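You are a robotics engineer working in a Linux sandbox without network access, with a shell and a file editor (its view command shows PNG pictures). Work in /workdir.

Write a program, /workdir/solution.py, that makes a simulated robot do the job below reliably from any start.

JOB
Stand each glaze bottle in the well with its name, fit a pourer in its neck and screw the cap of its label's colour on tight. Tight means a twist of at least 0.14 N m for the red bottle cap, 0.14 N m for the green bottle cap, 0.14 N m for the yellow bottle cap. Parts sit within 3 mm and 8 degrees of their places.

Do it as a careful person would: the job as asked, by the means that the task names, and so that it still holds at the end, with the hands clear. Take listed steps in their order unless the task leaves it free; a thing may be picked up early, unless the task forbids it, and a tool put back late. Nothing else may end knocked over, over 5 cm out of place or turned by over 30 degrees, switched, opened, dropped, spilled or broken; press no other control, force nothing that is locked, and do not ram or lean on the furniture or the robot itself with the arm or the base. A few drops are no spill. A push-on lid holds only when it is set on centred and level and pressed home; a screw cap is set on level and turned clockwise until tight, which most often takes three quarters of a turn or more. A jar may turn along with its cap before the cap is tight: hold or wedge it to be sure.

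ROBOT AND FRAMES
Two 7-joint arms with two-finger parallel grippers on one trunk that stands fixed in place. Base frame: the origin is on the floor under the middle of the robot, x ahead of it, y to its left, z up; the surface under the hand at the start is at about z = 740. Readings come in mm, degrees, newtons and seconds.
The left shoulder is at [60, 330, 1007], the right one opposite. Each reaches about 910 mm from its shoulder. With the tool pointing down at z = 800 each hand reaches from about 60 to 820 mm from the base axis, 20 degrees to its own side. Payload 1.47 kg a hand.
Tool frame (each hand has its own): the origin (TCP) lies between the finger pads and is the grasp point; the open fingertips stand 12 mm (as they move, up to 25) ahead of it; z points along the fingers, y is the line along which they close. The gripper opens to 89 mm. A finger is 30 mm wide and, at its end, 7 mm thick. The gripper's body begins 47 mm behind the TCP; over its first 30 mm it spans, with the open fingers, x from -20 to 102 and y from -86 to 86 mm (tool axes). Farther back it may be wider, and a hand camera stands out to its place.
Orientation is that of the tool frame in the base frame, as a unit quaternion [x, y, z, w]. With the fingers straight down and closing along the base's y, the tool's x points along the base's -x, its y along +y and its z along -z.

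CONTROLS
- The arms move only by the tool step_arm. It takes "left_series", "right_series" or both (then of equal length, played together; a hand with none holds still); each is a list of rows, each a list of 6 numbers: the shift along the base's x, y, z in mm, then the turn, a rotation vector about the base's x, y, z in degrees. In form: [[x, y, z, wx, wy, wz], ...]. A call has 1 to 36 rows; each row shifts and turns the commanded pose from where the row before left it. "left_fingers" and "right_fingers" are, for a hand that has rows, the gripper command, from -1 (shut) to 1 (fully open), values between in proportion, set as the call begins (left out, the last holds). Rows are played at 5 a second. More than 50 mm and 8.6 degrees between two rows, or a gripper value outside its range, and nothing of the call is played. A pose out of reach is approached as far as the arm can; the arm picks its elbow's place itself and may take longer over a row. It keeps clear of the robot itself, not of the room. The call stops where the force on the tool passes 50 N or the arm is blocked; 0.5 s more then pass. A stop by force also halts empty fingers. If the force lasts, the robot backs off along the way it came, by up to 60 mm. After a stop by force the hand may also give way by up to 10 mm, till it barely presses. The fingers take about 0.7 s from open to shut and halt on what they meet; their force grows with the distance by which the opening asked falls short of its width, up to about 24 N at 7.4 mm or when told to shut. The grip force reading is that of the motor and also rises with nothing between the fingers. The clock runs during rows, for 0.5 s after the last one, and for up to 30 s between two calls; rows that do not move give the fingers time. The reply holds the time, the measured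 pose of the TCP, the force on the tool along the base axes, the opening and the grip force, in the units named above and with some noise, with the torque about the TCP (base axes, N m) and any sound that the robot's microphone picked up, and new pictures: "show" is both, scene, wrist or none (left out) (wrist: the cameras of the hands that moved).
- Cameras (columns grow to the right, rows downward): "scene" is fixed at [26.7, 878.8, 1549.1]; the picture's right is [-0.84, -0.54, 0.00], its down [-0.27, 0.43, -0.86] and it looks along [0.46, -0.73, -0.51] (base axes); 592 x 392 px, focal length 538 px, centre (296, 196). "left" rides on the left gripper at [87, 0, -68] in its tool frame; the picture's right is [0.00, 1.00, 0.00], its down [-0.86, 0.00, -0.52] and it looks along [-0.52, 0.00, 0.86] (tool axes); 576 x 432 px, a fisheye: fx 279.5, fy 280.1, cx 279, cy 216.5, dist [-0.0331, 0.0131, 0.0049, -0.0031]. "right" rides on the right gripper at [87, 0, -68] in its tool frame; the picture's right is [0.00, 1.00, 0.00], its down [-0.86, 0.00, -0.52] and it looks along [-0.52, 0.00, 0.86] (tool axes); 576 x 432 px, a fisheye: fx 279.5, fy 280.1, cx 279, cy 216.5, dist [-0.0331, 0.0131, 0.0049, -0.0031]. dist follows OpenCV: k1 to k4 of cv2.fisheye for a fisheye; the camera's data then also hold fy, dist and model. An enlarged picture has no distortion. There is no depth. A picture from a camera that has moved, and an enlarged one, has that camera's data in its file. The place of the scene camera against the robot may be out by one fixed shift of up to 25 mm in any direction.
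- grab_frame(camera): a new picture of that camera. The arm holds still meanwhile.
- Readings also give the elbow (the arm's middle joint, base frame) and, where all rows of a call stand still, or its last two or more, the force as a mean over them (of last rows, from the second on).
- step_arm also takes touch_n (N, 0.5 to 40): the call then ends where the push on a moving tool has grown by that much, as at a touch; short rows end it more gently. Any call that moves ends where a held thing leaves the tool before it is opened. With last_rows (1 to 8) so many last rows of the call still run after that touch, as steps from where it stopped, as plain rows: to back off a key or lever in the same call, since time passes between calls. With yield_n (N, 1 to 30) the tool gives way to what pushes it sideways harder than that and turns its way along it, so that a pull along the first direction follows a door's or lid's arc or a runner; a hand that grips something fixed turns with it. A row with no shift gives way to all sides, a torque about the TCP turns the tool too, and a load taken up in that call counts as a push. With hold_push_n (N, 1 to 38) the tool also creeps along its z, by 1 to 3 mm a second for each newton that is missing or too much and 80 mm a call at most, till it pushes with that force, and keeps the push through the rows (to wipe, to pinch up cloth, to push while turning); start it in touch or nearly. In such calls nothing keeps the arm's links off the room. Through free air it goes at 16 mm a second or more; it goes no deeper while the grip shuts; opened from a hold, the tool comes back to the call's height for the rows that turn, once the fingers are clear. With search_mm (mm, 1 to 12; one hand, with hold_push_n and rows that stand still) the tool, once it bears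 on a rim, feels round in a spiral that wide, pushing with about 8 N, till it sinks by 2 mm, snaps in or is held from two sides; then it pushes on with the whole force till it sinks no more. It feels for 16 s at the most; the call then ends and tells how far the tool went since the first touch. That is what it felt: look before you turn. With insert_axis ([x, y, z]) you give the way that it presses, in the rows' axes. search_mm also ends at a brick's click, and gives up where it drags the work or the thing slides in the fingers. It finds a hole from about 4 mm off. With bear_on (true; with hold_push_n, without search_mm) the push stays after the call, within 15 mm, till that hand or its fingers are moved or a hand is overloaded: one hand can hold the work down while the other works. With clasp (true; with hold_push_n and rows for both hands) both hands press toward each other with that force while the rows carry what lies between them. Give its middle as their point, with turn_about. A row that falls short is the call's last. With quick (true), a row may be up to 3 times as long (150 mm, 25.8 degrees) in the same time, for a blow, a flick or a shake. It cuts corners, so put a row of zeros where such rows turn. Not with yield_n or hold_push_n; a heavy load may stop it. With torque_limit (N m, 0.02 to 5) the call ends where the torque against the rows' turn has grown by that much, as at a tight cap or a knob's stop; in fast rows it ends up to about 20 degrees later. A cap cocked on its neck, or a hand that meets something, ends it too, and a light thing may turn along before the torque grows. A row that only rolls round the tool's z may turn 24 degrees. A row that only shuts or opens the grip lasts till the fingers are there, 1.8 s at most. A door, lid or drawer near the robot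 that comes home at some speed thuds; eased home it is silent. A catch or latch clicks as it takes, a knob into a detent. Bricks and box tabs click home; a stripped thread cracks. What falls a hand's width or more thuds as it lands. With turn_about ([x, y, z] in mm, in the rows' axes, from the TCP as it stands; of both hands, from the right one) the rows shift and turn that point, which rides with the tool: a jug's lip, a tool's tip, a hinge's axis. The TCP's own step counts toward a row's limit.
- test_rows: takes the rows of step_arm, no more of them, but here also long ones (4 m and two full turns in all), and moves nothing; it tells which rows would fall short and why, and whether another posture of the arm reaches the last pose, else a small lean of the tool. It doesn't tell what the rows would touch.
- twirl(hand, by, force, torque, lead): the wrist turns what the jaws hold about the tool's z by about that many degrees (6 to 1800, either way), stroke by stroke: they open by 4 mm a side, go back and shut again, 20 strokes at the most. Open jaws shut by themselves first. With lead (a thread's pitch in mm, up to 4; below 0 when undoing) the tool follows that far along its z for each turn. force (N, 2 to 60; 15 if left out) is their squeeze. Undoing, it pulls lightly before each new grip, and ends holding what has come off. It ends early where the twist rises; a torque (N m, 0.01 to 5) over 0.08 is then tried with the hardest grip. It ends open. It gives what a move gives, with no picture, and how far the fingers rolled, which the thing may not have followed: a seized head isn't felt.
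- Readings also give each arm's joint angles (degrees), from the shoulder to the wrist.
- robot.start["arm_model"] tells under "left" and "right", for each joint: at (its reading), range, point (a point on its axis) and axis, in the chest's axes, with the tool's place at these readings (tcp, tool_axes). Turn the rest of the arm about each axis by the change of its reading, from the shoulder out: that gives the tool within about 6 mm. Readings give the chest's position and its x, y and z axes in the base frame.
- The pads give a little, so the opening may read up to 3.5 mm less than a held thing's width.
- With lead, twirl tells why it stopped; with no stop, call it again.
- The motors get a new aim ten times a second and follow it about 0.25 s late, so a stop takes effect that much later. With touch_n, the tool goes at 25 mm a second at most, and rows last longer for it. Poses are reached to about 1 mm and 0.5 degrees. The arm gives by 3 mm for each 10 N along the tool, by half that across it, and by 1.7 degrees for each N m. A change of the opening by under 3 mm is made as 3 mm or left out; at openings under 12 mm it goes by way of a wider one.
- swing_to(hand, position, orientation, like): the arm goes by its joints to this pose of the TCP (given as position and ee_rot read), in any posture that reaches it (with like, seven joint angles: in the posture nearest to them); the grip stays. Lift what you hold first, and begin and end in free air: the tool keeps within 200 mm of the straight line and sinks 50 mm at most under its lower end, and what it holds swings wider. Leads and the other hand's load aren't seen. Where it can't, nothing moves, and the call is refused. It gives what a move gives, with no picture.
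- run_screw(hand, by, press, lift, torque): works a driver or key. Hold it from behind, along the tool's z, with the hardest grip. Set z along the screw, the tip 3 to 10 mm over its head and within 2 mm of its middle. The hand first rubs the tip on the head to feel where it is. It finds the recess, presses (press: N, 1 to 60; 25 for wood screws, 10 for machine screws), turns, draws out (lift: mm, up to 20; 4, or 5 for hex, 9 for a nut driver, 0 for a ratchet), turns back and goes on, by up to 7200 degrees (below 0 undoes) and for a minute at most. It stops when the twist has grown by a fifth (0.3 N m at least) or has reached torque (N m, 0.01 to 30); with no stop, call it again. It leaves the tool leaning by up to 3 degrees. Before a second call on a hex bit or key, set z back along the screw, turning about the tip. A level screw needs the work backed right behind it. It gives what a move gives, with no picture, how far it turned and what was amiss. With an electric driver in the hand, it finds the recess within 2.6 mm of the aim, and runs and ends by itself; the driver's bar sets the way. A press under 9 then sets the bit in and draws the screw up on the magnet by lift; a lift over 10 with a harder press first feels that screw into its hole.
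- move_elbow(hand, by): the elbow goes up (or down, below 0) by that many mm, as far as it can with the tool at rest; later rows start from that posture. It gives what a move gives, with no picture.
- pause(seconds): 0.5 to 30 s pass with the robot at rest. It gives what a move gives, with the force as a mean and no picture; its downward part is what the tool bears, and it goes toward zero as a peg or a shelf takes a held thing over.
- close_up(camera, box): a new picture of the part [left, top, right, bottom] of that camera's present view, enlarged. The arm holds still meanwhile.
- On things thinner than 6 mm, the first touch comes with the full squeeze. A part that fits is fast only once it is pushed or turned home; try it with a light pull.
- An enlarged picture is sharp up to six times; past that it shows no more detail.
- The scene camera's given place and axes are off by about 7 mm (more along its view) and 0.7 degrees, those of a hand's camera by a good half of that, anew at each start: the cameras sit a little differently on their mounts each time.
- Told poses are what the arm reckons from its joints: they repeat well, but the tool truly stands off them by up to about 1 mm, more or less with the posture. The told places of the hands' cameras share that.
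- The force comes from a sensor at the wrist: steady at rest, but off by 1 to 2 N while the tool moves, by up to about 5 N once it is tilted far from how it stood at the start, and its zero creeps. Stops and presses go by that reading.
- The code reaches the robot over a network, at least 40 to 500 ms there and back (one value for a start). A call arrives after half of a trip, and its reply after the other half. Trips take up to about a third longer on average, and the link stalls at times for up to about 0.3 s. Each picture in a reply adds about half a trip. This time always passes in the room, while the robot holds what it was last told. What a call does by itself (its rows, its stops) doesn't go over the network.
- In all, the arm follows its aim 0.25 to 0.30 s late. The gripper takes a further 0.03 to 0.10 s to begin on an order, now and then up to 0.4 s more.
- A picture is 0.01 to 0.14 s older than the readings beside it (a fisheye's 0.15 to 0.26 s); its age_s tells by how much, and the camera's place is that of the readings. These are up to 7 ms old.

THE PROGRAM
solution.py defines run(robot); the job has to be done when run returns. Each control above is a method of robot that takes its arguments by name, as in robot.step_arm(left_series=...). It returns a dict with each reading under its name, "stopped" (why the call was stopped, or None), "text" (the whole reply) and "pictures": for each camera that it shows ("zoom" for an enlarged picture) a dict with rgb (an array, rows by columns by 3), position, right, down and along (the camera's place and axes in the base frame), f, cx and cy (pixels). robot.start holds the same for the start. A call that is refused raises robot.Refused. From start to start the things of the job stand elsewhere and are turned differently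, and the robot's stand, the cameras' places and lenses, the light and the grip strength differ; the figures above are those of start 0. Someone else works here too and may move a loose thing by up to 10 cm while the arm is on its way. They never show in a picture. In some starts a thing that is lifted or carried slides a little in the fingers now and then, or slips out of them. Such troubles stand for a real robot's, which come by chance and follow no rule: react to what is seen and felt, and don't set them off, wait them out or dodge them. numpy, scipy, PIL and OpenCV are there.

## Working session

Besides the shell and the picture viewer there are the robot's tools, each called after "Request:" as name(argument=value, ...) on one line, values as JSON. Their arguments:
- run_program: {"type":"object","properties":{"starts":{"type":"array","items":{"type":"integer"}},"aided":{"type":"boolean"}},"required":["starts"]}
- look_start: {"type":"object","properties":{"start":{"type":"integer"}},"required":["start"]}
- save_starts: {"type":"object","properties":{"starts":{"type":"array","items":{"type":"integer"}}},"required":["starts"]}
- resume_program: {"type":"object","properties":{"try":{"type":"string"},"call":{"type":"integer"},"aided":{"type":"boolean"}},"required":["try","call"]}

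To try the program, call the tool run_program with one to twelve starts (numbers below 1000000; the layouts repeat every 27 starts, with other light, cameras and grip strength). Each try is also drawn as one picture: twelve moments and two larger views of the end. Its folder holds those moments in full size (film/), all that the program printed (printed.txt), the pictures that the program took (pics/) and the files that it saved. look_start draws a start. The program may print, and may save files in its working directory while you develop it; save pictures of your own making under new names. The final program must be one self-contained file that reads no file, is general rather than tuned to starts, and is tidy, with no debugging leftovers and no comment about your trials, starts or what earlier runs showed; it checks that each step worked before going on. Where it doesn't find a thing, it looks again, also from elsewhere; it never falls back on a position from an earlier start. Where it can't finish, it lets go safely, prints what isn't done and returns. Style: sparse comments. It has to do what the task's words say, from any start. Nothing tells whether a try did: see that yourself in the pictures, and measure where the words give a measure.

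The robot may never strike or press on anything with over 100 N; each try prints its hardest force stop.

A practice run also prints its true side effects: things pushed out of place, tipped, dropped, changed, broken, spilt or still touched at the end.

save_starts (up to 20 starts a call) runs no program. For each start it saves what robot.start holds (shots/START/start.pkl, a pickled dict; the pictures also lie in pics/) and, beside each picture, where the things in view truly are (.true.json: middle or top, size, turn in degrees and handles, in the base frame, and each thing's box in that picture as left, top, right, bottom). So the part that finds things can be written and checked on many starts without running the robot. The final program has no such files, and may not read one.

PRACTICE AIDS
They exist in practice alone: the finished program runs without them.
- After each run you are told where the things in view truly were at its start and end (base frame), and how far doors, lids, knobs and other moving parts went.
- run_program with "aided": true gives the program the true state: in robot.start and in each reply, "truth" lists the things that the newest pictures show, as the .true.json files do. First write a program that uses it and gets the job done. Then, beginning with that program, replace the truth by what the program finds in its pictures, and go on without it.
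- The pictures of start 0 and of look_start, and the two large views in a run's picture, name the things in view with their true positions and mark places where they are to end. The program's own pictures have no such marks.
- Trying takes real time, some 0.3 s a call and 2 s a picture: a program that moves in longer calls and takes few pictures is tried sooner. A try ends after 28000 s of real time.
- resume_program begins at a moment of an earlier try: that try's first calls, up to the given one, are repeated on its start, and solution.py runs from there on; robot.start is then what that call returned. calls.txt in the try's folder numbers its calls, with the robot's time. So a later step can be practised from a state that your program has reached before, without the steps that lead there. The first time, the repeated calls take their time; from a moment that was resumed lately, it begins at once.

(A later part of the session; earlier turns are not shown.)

Request:
run_program(starts=[27012,27013,27014,27015,27016,27017,27018,27019,27020,27021,27022,27023])

```text
start 27012: the program ran to its end; ended at 816 s after 419 calls; force stops 0; side effects: none; picture: runs/051_start27012/film.png
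truly, at the start (base frame, mm): cherry glaze bottle middle [610.0, 184.0, 804.0], turned 62.0 degrees; white pourer middle [715.0, 54.0, 752.0], turned -145.0 degrees; apple glaze bottle middle [690.0, -28.0, 804.0], turned 119.0 degrees; white pourer middle [789.0, -134.0, 752.0], turned 173.0 degrees; chilli glaze bottle middle [731.0, -108.0, 804.0], turned 166.0 degrees; white pourer middle [689.0, -397.0, 752.0], turned -146.0 degrees; red bottle cap middle [667.0, -172.0, 757.0], turned 163.0 degrees; green bottle cap middle [813.0, -319.0, 757.0], turned -170.0 degrees; yellow bottle cap middle [631.0, -266.0, 757.0], turned -161.0 degrees; ripe cherry middle [583.0, 388.0, 754.0], turned -115.0 degrees; ripe cherry middle [637.0, 390.0, 754.0], turned 44.0 degrees; ripe cherry middle [583.0, 441.0, 754.0], turned 178.0 degrees; shallow cherry dish middle [610.0, 440.0, 746.0], turned -90.0 degrees; ripe cherry middle [637.0, 439.0, 754.0], turned -23.0 degrees; coil spring middle [775.0, 352.0, 777.0], turned -90.0 degrees; brass thumb nut middle [723.0, 404.0, 759.0], turned -90.0 degrees
truly, at the end (base frame, mm): cherry glaze bottle middle [575.0, 15.0, 816.0], turned 0.0 degrees; white pourer middle [575.0, -65.0, 883.0], turned -147.0 degrees; apple glaze bottle middle [575.0, -64.0, 816.0], turned 90.0 degrees; chilli glaze bottle middle [575.0, -145.0, 816.0], turned -178.0 degrees; white pourer middle [575.0, 15.0, 883.0], turned -116.0 degrees; red bottle cap middle [575.0, 15.0, 883.0], turned 179.0 degrees; green bottle cap middle [575.0, -64.0, 883.0], turned -155.0 degrees; yellow bottle cap middle [575.0, -145.0, 883.0], turned -144.0 degrees; ripe cherry middle [583.0, 388.0, 754.0], turned -115.0 degrees; ripe cherry middle [583.0,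 441.0, 754.0], turned 178.0 degrees; ripe cherry middle [637.0, 390.0, 754.0], turned 44.0 degrees; ripe cherry middle [584.0, 493.0, 754.0], turned 111.0 degrees; shallow cherry dish middle [610.0, 440.0, 746.0], turned -90.0 degrees; ripe cherry middle [637.0, 439.0, 754.0], turned -23.0 degrees

start 27013: the program ran to its end; ended at 935 s after 425 calls; force stops 0; side effects: none; picture: runs/051_start27013/film.png
truly, at the start (base frame, mm): cherry glaze bottle middle [412.0, 72.0, 804.0], turned -92.0 degrees; white pourer middle [777.0, -506.0, 752.0], turned 145.0 degrees; apple glaze bottle middle [618.0, 30.0, 804.0], turned 50.0 degrees; white pourer middle [616.0, -454.0, 752.0], turned 162.0 degrees; chilli glaze bottle middle [611.0, 177.0, 804.0], turned -36.0 degrees; white pourer middle [503.0, -388.0, 752.0], turned 180.0 degrees; red bottle cap middle [655.0, -361.0, 757.0], turned 52.0 degrees; green bottle cap middle [391.0, -202.0, 757.0], turned -7.0 degrees; yellow bottle cap middle [662.0, -174.0, 757.0], turned -157.0 degrees; ripe cherry middle [533.0, 288.0, 754.0], turned -115.0 degrees; ripe cherry middle [587.0, 290.0, 754.0], turned 44.0 degrees; bottling leaflet middle [857.0, -191.0, 873.0], turned -89.0 degrees; brass thumb nut middle [673.0, 252.0, 759.0], turned -90.0 degrees; ripe cherry middle [533.0, 341.0, 754.0], turned 178.0 degrees; ripe cherry middle [587.0, 339.0, 754.0], turned -23.0 degrees; coil spring middle [725.0, 252.0, 777.0], turned -90.0 degrees
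truly, at the end (base frame, mm): cherry glaze bottle middle [525.0, -85.0, 816.0], turned -178.0 degrees; white pourer middle [525.0, -84.0, 883.0], turned 56.0 degrees; apple glaze bottle middle [525.0, -165.0, 816.0], turned 2.0 degrees; white pourer middle [525.0, -165.0, 883.0], turned -94.0 degrees; chilli glaze bottle middle [525.0, -245.0, 816.0], turned -89.0 degrees; white pourer middle [525.0, -245.0, 883.0], turned -151.0 degrees; red bottle cap middle [525.0, -85.0, 883.0], turned 110.0 degrees; green bottle cap middle [525.0, -165.0, 883.0], turned -34.0 degrees; yellow bottle cap middle [525.0, -245.0, 883.0], turned -156.0 degrees; ripe cherry middle [533.0, 288.0, 754.0], turned -115.0 degrees; ripe cherry middle [533.0, 341.0, 754.0], turned 178.0 degrees; ripe cherry middle [534.0, 393.0, 754.0], turned 111.0 degrees; shallow cherry dish middle [560.0, 340.0, 746.0], turned -90.0 degrees; ripe cherry middle [587.0, 290.0, 754.0], turned 44.0 degrees; ripe cherry middle [587.0, 339.0, 754.0], turned -23.0 degrees; ripe cherry middle [586.0, 390.0, 754.0], turned -90.0 degrees
cherry: the red cap is not where it was

start 27014: the program ran to its end; ended at 868 s after 461 calls; force stops 0; side effects: none; picture: runs/051_start27014/film.png
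truly, at the start (base frame, mm): cherry glaze bottle middle [663.0, 109.0, 804.0], turned 56.0 degrees; white pourer middle [717.0, 31.0, 752.0], turned 132.0 degrees; apple glaze bottle middle [640.0, -117.0, 804.0], turned -49.0 degrees; white pourer middle [441.0, -163.0, 752.0], turned -135.0 degrees; chilli glaze bottle middle [478.0, 181.0, 804.0], turned -138.0 degrees; white pourer middle [568.0, -419.0, 752.0], turned 99.0 degrees; red bottle cap middle [407.0, -366.0, 757.0], turned -66.0 degrees; green bottle cap middle [348.0, -160.0, 757.0], turned 23.0 degrees; yellow bottle cap middle [651.0, -196.0, 757.0], turned -29.0 degrees; ripe cherry middle [533.0, 338.0, 754.0], turned -115.0 degrees; ripe cherry middle [587.0, 340.0, 754.0], turned 44.0 degrees; ripe cherry middle [533.0, 391.0, 754.0], turned 178.0 degrees; brass thumb nut middle [673.0, 302.0, 759.0], turned -90.0 degrees; shallow cherry dish middle [560.0, 390.0, 746.0], turned -90.0 degrees; ripe cherry middle [587.0, 389.0, 754.0], turned -23.0 degrees; coil spring middle [725.0, 302.0, 777.0], turned -90.0 degrees
truly, at the end (base frame, mm): cherry glaze bottle middle [525.0, -35.0, 816.0], turned 1.0 degrees; white pourer middle [525.0, -115.0, 883.0], turned 106.0 degrees; apple glaze bottle middle [525.0, -115.0, 816.0], turned 2.0 degrees; white pourer middle [525.0, -195.0, 883.0], turned 62.0 degrees; chilli glaze bottle middle [525.0, -195.0, 816.0], turned -178.0 degrees; white pourer middle [525.0, -35.0, 883.0], turned 70.0 degrees; red bottle cap middle [525.0, -35.0, 883.0], turned -65.0 degrees; green bottle cap middle [525.0, -115.0, 883.0], turned 38.0 degrees; yellow bottle cap middle [525.0, -195.0, 883.0], turned -12.0 degrees; ripe cherry middle [533.0, 338.0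, 754.0], turned -115.0 degrees; ripe cherry middle [533.0, 391.0, 754.0], turned 178.0 degrees; ripe cherry middle [534.0, 443.0, 754.0], turned 111.0 degrees; ripe cherry middle [587.0, 340.0, 754.0], turned 44.0 degrees; shallow cherry dish middle [560.0, 390.0, 746.0], turned -90.0 degrees; ripe cherry middle [587.0, 389.0, 754.0], turned -23.0 degrees; ripe cherry middle [585.0, 440.0, 754.0], turned -90.0 degrees
apple: the green cap does not go in

start 27015: the program ran to its end; ended at 850 s after 402 calls; force stops 0; side effects: none; picture: runs/051_start27015/film.png
truly, at the start (base frame, mm): cherry glaze bottle middle [757.0, -78.0, 804.0], turned -31.0 degrees; white pourer middle [662.0, 51.0, 752.0], turned 96.0 degrees; apple glaze bottle middle [498.0, 33.0, 804.0], turned 12.0 degrees; white pourer middle [518.0, -254.0, 752.0], turned -155.0 degrees; chilli glaze bottle middle [549.0, 114.0, 804.0], turned 39.0 degrees; white pourer middle [538.0, -115.0, 752.0], turned -60.0 degrees; red bottle cap middle [691.0, -314.0, 757.0], turned -110.0 degrees; green bottle cap middle [796.0, -303.0, 757.0], turned 116.0 degrees; yellow bottle cap middle [538.0, -309.0, 757.0], turned 75.0 degrees
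truly, at the end (base frame, mm): cherry glaze bottle middle [625.0, -34.0, 816.0], turned 2.0 degrees; white pourer middle [625.0, -114.0, 883.0], turned 67.0 degrees; apple glaze bottle middle [625.0, -115.0, 816.0], turned 92.0 degrees; white pourer middle [625.0, -35.0, 883.0], turned -107.0 degrees; chilli glaze bottle middle [624.0, -195.0, 816.0], turned 1.0 degrees; white pourer middle [624.0, -196.0, 883.0], turned 168.0 degrees; red bottle cap middle [625.0, -34.0, 883.0], turned -76.0 degrees; green bottle cap middle [625.0, -115.0, 883.0], turned 133.0 degrees; yellow bottle cap middle [624.0, -195.0, 883.0], turned 91.0 degrees; ripe cherry middle [633.0, 338.0, 754.0], turned -115.0 degrees; ripe cherry middle [633.0, 391.0, 754.0], turned 178.0 degrees; ripe cherry middle [634.0, 443.0, 754.0], turned 111.0 degrees

start 27016: the program ran to its end; ended at 1044 s after 515 calls; force stops 0; side effects: none; picture: runs/051_start27016/film.png
truly, at the start (base frame, mm): cherry glaze bottle middle [744.0, 220.0, 804.0], turned 147.0 degrees; white pourer middle [678.0, -316.0, 752.0], turned -31.0 degrees; apple glaze bottle middle [647.0, 185.0, 804.0], turned 65.0 degrees; white pourer middle [678.0, -86.0, 752.0], turned -128.0 degrees; chilli glaze bottle middle [567.0, 220.0, 804.0], turned 67.0 degrees; white pourer middle [773.0, -208.0, 752.0], turned -21.0 degrees; red bottle cap middle [749.0, 31.0, 757.0], turned -138.0 degrees; green bottle cap middle [637.0, -416.0, 757.0], turned 101.0 degrees; yellow bottle cap middle [700.0, -230.0, 757.0], turned -133.0 degrees; ripe cherry middle [583.0, 388.0, 754.0], turned -115.0 degrees; ripe cherry middle [637.0, 389.0, 754.0], turned 44.0 degrees; ripe cherry middle [583.0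, 440.0, 754.0], turned 178.0 degrees; left window sash middle [302.0, -603.0, 1615.0], turned to 0.0 degrees (shut 0.0, open 80.0)
truly, at the end (base frame, mm): cherry glaze bottle middle [575.0, 15.0, 816.0], turned -179.0 degrees; white pourer middle [575.0, -145.0, 883.0], turned 1.0 degrees; apple glaze bottle middle [575.0, -65.0, 816.0], turned 1.0 degrees; white pourer middle [575.0, 14.0, 883.0], turned -112.0 degrees; chilli glaze bottle middle [575.0, -145.0, 816.0], turned 92.0 degrees; white pourer middle [575.0, -65.0, 883.0], turned -5.0 degrees; red bottle cap middle [575.0, 15.0, 883.0], turned -137.0 degrees; green bottle cap middle [575.0, -65.0, 883.0], turned 147.0 degrees; yellow bottle cap middle [575.0, -145.0, 883.0], turned -117.0 degrees; ripe cherry middle [583.0, 388.0, 754.0], turned -115.0 degrees; ripe cherry middle [583.0, 440.0, 754.0], turned 178.0 degrees; ripe cherry middle [637.0, 389.0, 754.0], turned 44.0 degrees; ripe cherry middle [584.0, 493.0, 754.0], turned 111.0 degrees; shallow cherry dish middle [610.0, 440.0, 746.0], turned -90.0 degrees; ripe cherry middle [637.0, 439.0, 754.0], turned -23.0 degrees
truly, parts that move: left window sash turns from 0 (shut) to 80 (open) degrees: 0 at the start, 0 to 0 on the way, 0 at the end
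chilli: stopped in row 4 (left hand): the held thing left the tool; the commanded pose is now the measured one
apple: stopped in row 4 (left hand): the held thing left the tool; the commanded pose is now the measured one
chilli: stopped in row 4 (right hand): the held thing left the tool; the commanded pose is now the measured one

start 27017: the program ran to its end; ended at 865 s after 416 calls; force stops 0; side effects: none; picture: runs/051_start27017/film.png
truly, at the start (base frame, mm): cherry glaze bottle middle [669.0, 187.0, 804.0], turned -11.0 degrees; white pourer middle [594.0, -68.0, 752.0], turned -7.0 degrees; apple glaze bottle middle [667.0, -11.0, 804.0], turned -58.0 degrees; white pourer middle [625.0, -279.0, 752.0], turned 96.0 degrees; chilli glaze bottle middle [392.0, 167.0, 804.0], turned 75.0 degrees; white pourer middle [639.0, -431.0, 752.0], turned -101.0 degrees; red bottle cap middle [634.0, -191.0, 757.0], turned -13.0 degrees; green bottle cap middle [518.0, -340.0, 757.0], turned -164.0 degrees; yellow bottle cap middle [694.0, -211.0, 757.0], turned -116.0 degrees; ripe cherry middle [533.0, 388.0, 754.0], turned -115.0 degrees; ripe cherry middle [587.0, 389.0, 754.0], turned 44.0 degrees; brass thumb nut middle [673.0, 352.0, 759.0], turned -90.0 degrees; ripe cherry middle [533.0, 440.0, 754.0], turned 178.0 degrees
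truly, at the end (base frame, mm): cherry glaze bottle middle [525.0, 15.0, 816.0], turned -89.0 degrees; white pourer middle [525.0, -145.0, 883.0], turned 8.0 degrees; apple glaze bottle middle [525.0, -65.0, 816.0], turned -89.0 degrees; white pourer middle [525.0, -66.0, 883.0], turned 127.0 degrees; chilli glaze bottle middle [525.0, -145.0, 816.0], turned 1.0 degrees; white pourer middle [526.0, 15.0, 883.0], turned -49.0 degrees; red bottle cap middle [525.0, 15.0, 883.0], turned 18.0 degrees; green bottle cap middle [525.0, -65.0, 883.0], turned 161.0 degrees; yellow bottle cap middle [525.0, -145.0, 883.0], turned -129.0 degrees; ripe cherry middle [533.0, 388.0, 754.0], turned -115.0 degrees; ripe cherry middle [533.0, 440.0, 754.0], turned 178.0 degrees; ripe cherry middle [587.0, 389.0, 754.0], turned 44.0 degrees; ripe cherry middle [534.0, 493.0, 754.0], turned 111.0 degrees; shallow cherry dish middle [560.0, 440.0, 746.0], turned -90.0 degrees; ripe cherry middle [587.0, 439.0, 754.0], turned -23.0 degrees; ripe cherry middle [586.0, 490.0, 754.0], turned -90.0 degrees

start 27018: the program ran to its end; ended at 853 s after 419 calls; force stops 0; side effects: none; picture: runs/051_start27018/film.png
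truly, at the start (base frame, mm): cherry glaze bottle middle [695.0, 224.0, 804.0], turned -28.0 degrees; white pourer middle [578.0, -385.0, 752.0], turned 94.0 degrees; apple glaze bottle middle [622.0, 66.0, 804.0], turned 174.0 degrees; white pourer middle [640.0, -6.0, 752.0], turned -145.0 degrees; chilli glaze bottle middle [569.0, 290.0, 804.0], turned -54.0 degrees; white pourer middle [686.0, -367.0, 752.0], turned 180.0 degrees; red bottle cap middle [595.0, -225.0, 757.0], turned 59.0 degrees; green bottle cap middle [680.0, -269.0, 757.0], turned 8.0 degrees; yellow bottle cap middle [386.0, -356.0, 757.0], turned -166.0 degrees; ripe cherry middle [533.0, 388.0, 754.0], turned -115.0 degrees
truly, at the end (base frame, mm): cherry glaze bottle middle [525.0, 14.0, 816.0], turned -89.0 degrees; white pourer middle [525.0, -64.0, 883.0], turned 125.0 degrees; apple glaze bottle middle [525.0, -65.0, 816.0], turned 91.0 degrees; white pourer middle [526.0, -144.0, 883.0], turned -162.0 degrees; chilli glaze bottle middle [526.0, -145.0, 816.0], turned -179.0 degrees; white pourer middle [524.0, 15.0, 883.0], turned 153.0 degrees; red bottle cap middle [525.0, 14.0, 883.0], turned 166.0 degrees; green bottle cap middle [525.0, -65.0, 883.0], turned 33.0 degrees; yellow bottle cap middle [526.0, -145.0, 883.0], turned 150.0 degrees; ripe cherry middle [533.0, 388.0, 754.0], turned -115.0 degrees; ripe cherry middle [533.0, 440.0, 754.0], turned 178.0 degrees; ripe cherry middle [587.0, 389.0, 754.0], turned 44.0 degrees; ripe cherry middle [534.0, 493.0, 754.0], turned 111.0 degrees; shallow cherry dish middle [560.0, 440.0, 746.0], turned -90.0 degrees; ripe cherry middle [587.0, 439.0, 754.0], turned -23.0 degrees; ripe cherry middle [586.0, 490.0, 754.0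], turned -90.0 degrees
apple: the green cap is not where it was

start 27019: the program ran to its end; ended at 827 s after 408 calls; force stops 0; side effects: none; picture: runs/051_start27019/film.png
truly, at the start (base frame, mm): cherry glaze bottle middle [799.0, -34.0, 804.0], turned -89.0 degrees; white pourer middle [526.0, -174.0, 752.0], turned -132.0 degrees; apple glaze bottle middle [601.0, 157.0, 804.0], turned 138.0 degrees; white pourer middle [494.0, -407.0, 752.0], turned -137.0 degrees; chilli glaze bottle middle [669.0, 45.0, 804.0], turned -91.0 degrees; white pourer middle [870.0, -498.0, 752.0], turned -86.0 degrees; red bottle cap middle [729.0, -117.0, 757.0], turned -36.0 degrees; green bottle cap middle [762.0, -234.0, 757.0], turned 98.0 degrees; yellow bottle cap middle [762.0, -472.0, 757.0], turned 94.0 degrees
truly, at the end (base frame, mm): cherry glaze bottle middle [625.0, -84.0, 816.0], turned -179.0 degrees; white pourer middle [625.0, -245.0, 883.0], turned 101.0 degrees; apple glaze bottle middle [625.0, -165.0, 816.0], turned 1.0 degrees; white pourer middle [625.0, -166.0, 883.0], turned -107.0 degrees; chilli glaze bottle middle [625.0, -245.0, 816.0], turned -90.0 degrees; white pourer middle [625.0, -84.0, 883.0], turned -115.0 degrees; red bottle cap middle [625.0, -84.0, 883.0], turned -35.0 degrees; green bottle cap middle [625.0, -165.0, 883.0], turned 126.0 degrees; yellow bottle cap middle [625.0, -245.0, 883.0], turned 19.0 degrees; ripe cherry middle [633.0, 288.0, 754.0], turned -115.0 degrees; ripe cherry middle [633.0, 341.0, 754.0], turned 178.0 degrees; ripe cherry middle [634.0, 393.0, 754.0], turned 111.0 degrees

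start 27020: the program ran to its end; ended at 781 s after 400 calls; force stops 0; side effects: none; picture: runs/051_start27020/film.png
truly, at the start (base frame, mm): cherry glaze bottle middle [674.0, 123.0, 804.0], turned -164.0 degrees; white pourer middle [916.0, -290.0, 752.0], turned 16.0 degrees; apple glaze bottle middle [627.0, 244.0, 804.0], turned 166.0 degrees; white pourer middle [671.0, -246.0, 752.0], turned 3.0 degrees; chilli glaze bottle middle [758.0, 55.0, 804.0], turned 72.0 degrees; white pourer middle [559.0, -444.0, 752.0], turned -27.0 degrees; red bottle cap middle [683.0, -54.0, 757.0], turned 68.0 degrees; green bottle cap middle [420.0, -210.0, 757.0], turned -87.0 degrees; yellow bottle cap middle [587.0, -278.0, 757.0], turned -117.0 degrees; ripe cherry middle [583.0, 388.0, 754.0], turned -115.0 degrees; ripe cherry middle [637.0, 390.0, 754.0], turned 44.0 degrees; ripe cherry middle [583.0, 441.0, 754.0], turned 178.0 degrees
truly, at the end (base frame, mm): cherry glaze bottle middle [575.0, 15.0, 816.0], turned 90.0 degrees; white pourer middle [574.0, 14.0, 883.0], turned -14.0 degrees; apple glaze bottle middle [575.0, -65.0, 816.0], turned 91.0 degrees; white pourer middle [575.0, -145.0, 883.0], turned 20.0 degrees; chilli glaze bottle middle [575.0, -145.0, 816.0], turned 92.0 degrees; white pourer middle [576.0, -64.0, 883.0], turned 49.0 degrees; red bottle cap middle [575.0, 15.0, 883.0], turned 83.0 degrees; green bottle cap middle [575.0, -65.0, 883.0], turned -71.0 degrees; yellow bottle cap middle [575.0, -145.0, 883.0], turned -100.0 degrees; ripe cherry middle [583.0, 388.0, 754.0], turned -115.0 degrees; ripe cherry middle [583.0, 441.0, 754.0], turned 178.0 degrees; ripe cherry middle [637.0, 390.0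, 754.0], turned 44.0 degrees; ripe cherry middle [584.0, 493.0, 754.0], turned 111.0 degrees; shallow cherry dish middle [610.0, 440.0, 746.0], turned -90.0 degrees; ripe cherry middle [637.0, 439.0, 754.0], turned -23.0 degrees

start 27021: the program ran to its end; ended at 912 s after 419 calls; force stops 0; side effects: none; picture: runs/051_start27021/film.png
truly, at the start (base frame, mm): cherry glaze bottle middle [785.0, 157.0, 804.0], turned 93.0 degrees; white pourer middle [525.0, -165.0, 752.0], turned -83.0 degrees; apple glaze bottle middle [562.0, 121.0, 804.0], turned 140.0 degrees; white pourer middle [780.0, -68.0, 752.0], turned -5.0 degrees; chilli glaze bottle middle [683.0, 41.0, 804.0], turned -60.0 degrees; white pourer middle [666.0, -331.0, 752.0], turned 86.0 degrees; red bottle cap middle [522.0, -367.0, 757.0], turned 124.0 degrees; green bottle cap middle [724.0, -97.0, 757.0], turned -61.0 degrees; yellow bottle cap middle [637.0, -435.0, 757.0], turned 15.0 degrees
truly, at the end (base frame, mm): cherry glaze bottle middle [624.0, -35.0, 816.0], turned 0.0 degrees; white pourer middle [625.0, -195.0, 883.0], turned -7.0 degrees; apple glaze bottle middle [626.0, -115.0, 816.0], turned -179.0 degrees; white pourer middle [624.0, -35.0, 883.0], turned -5.0 degrees; chilli glaze bottle middle [625.0, -195.0, 816.0], turned -89.0 degrees; white pourer middle [626.0, -115.0, 883.0], turned 101.0 degrees; red bottle cap middle [624.0, -35.0, 883.0], turned 168.0 degrees; green bottle cap middle [626.0, -115.0, 883.0], turned -60.0 degrees; yellow bottle cap middle [625.0, -195.0, 883.0], turned 16.0 degrees; ripe cherry middle [633.0, 338.0, 754.0], turned -115.0 degrees; ripe cherry middle [633.0, 391.0, 754.0], turned 178.0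 degrees; ripe cherry middle [634.0, 443.0, 754.0], turned 111.0 degrees
apple: the white pourer is not where it was

start 27022: the program ran to its end; ended at 887 s after 471 calls; force stops 0; side effects: none; picture: runs/051_start27022/film.png
truly, at the start (base frame, mm): cherry glaze bottle middle [563.0, -74.0, 804.0], turned -71.0 degrees; white pourer middle [586.0, -277.0, 752.0], turned 1.0 degrees; apple glaze bottle middle [727.0, -354.0, 804.0], turned -179.0 degrees; white pourer middle [806.0, -155.0, 752.0], turned 62.0 degrees; chilli glaze bottle middle [720.0, 147.0, 804.0], turned -16.0 degrees; white pourer middle [769.0, -296.0, 752.0], turned 54.0 degrees; red bottle cap middle [570.0, -368.0, 757.0], turned -118.0 degrees; green bottle cap middle [850.0, -375.0, 757.0], turned -35.0 degrees; yellow bottle cap middle [639.0, -467.0, 757.0], turned -10.0 degrees
truly, at the end (base frame, mm): cherry glaze bottle middle [675.0, -84.0, 816.0], turned 1.0 degrees; white pourer middle [675.0, -84.0, 883.0], turned 32.0 degrees; apple glaze bottle middle [675.0, -164.0, 816.0], turned 180.0 degrees; white pourer middle [675.0, -164.0, 883.0], turned 64.0 degrees; chilli glaze bottle middle [675.0, -245.0, 816.0], turned 1.0 degrees; white pourer middle [675.0, -245.0, 883.0], turned 51.0 degrees; red bottle cap middle [675.0, -84.0, 883.0], turned -87.0 degrees; green bottle cap middle [675.0, -164.0, 883.0], turned -13.0 degrees; yellow bottle cap middle [675.0, -245.0, 883.0], turned 22.0 degrees
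chilli: the yellow bottle does not go in

start 27023: the program ran to its end; ended at 768 s after 424 calls; force stops 0; side effects: none; picture: runs/051_start27023/film.png
truly, at the start (base frame, mm): cherry glaze bottle middle [706.0, -158.0, 804.0], turned -25.0 degrees; white pourer middle [629.0, -396.0, 752.0], turned -158.0 degrees; apple glaze bottle middle [778.0, -291.0, 804.0], turned -49.0 degrees; white pourer middle [684.0, -52.0, 752.0], turned -40.0 degrees; chilli glaze bottle middle [616.0, 25.0, 804.0], turned 43.0 degrees; white pourer middle [653.0, -271.0, 752.0], turned -9.0 degrees; red bottle cap middle [543.0, -452.0, 757.0], turned -61.0 degrees; green bottle cap middle [557.0, -529.0, 757.0], turned 78.0 degrees; yellow bottle cap middle [843.0, -575.0, 757.0], turned -126.0 degrees; ripe cherry middle [583.0, 238.0, 754.0], turned -115.0 degrees
truly, at the end (base frame, mm): cherry glaze bottle middle [575.0, -134.0, 816.0], turned 91.0 degrees; white pourer middle [575.0, -295.0, 883.0], turned -141.0 degrees; apple glaze bottle middle [575.0, -214.0, 816.0], turned 1.0 degrees; white pourer middle [575.0, -135.0, 883.0], turned -41.0 degrees; chilli glaze bottle middle [575.0, -295.0, 816.0], turned -179.0 degrees; white pourer middle [575.0, -214.0, 883.0], turned 7.0 degrees; red bottle cap middle [575.0, -134.0, 883.0], turned -29.0 degrees; green bottle cap middle [575.0, -214.0, 883.0], turned 50.0 degrees; yellow bottle cap middle [575.0, -295.0, 883.0], turned 101.0 degrees; ripe cherry middle [583.0, 291.0, 754.0], turned 178.0 degrees; ripe cherry middle [584.0, 343.0, 754.0], turned 111.0 degrees; ripe cherry middle [583.0, 238.0, 754.0], turned -115.0 degrees; shallow cherry dish middle [610.0, 290.0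, 746.0], turned -90.0 degrees; ripe cherry middle [637.0, 289.0, 754.0], turned -23.0 degrees; ripe cherry middle [636.0, 340.0, 754.0], turned -90.0 degrees; ripe cherry middle [637.0, 240.0, 754.0], turned 44.0 degrees
chilli: the yellow bottle left the fingers
```

```bash
cd /workdir; for d in runs/051_start270*; do echo "== $d: $(cat $d/printed.txt | tr '\n' '|' | cut -c1-200)"; grep -i twirl $d/calls.txt | cut -c1-170 | head -8; done
```

```text
== runs/051_start27012: 
308 494.3 s twirl
309 515.5 s twirl
360 655.3 s twirl
411 787.0 s twirl
412 807.6 s twirl
== runs/051_start27013: cherry: the red cap is not where it was|
308 564.1 s twirl
309 586.9 s twirl
355 720.6 s twirl
356 741.8 s twirl
417 902.4 s twirl
418 924.9 s twirl
== runs/051_start27014: apple: the green cap does not go in|
297 464.5 s twirl
298 485.9 s twirl
403 698.1 s twirl
404 719.6 s twirl
453 839.7 s twirl
454 860.6 s twirl
== runs/051_start27015: 
298 529.1 s twirl
345 661.6 s twirl
346 682.7 s twirl
394 819.1 s twirl
395 840.2 s twirl
== runs/051_start27016: chilli: stopped in row 4 (left hand): the held thing left the tool; the commanded pose is now the measured one|apple: stopped in row 4 (left hand): the held thing left the tool; the commanded pose is 
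397 683.9 s twirl
398 705.6 s twirl
452 850.5 s twirl
453 872.2 s twirl
507 1012.8 s twirl
508 1034.5 s twirl
== runs/051_start27017: 
300 520.7 s twirl
301 542.4 s twirl
352 676.5 s twirl
353 697.6 s twirl
408 835.9 s twirl
409 857.0 s twirl
== runs/051_start27018: apple: the green cap is not where it was|
295 491.4 s twirl
296 512.5 s twirl
358 665.3 s twirl
359 686.4 s twirl
411 822.9 s twirl
412 843.8 s twirl
== runs/051_start27019: 
304 511.6 s twirl
305 532.4 s twirl
354 670.0 s twirl
400 796.5 s twirl
401 817.8 s twirl
== runs/051_start27020: 
295 463.3 s twirl
296 484.3 s twirl
342 603.7 s twirl
343 625.0 s twirl
392 752.1 s twirl
393 773.1 s twirl
== runs/051_start27021: apple: the white pourer is not where it was|
302 546.8 s twirl
303 568.2 s twirl
360 719.3 s twirl
361 740.6 s twirl
411 880.4 s twirl
412 902.0 s twirl
== runs/051_start27022: chilli: the yellow bottle does not go in|
360 569.0 s twirl
361 590.1 s twirl
413 715.8 s twirl
414 736.9 s twirl
463 858.0 s twirl
464 879.1 s twirl
== runs/051_start27023: chilli: the yellow bottle left the fingers|
315 477.4 s twirl
363 595.4 s twirl
364 616.5 s twirl
416 740.0 s twirl
417 760.9 s twirl
```

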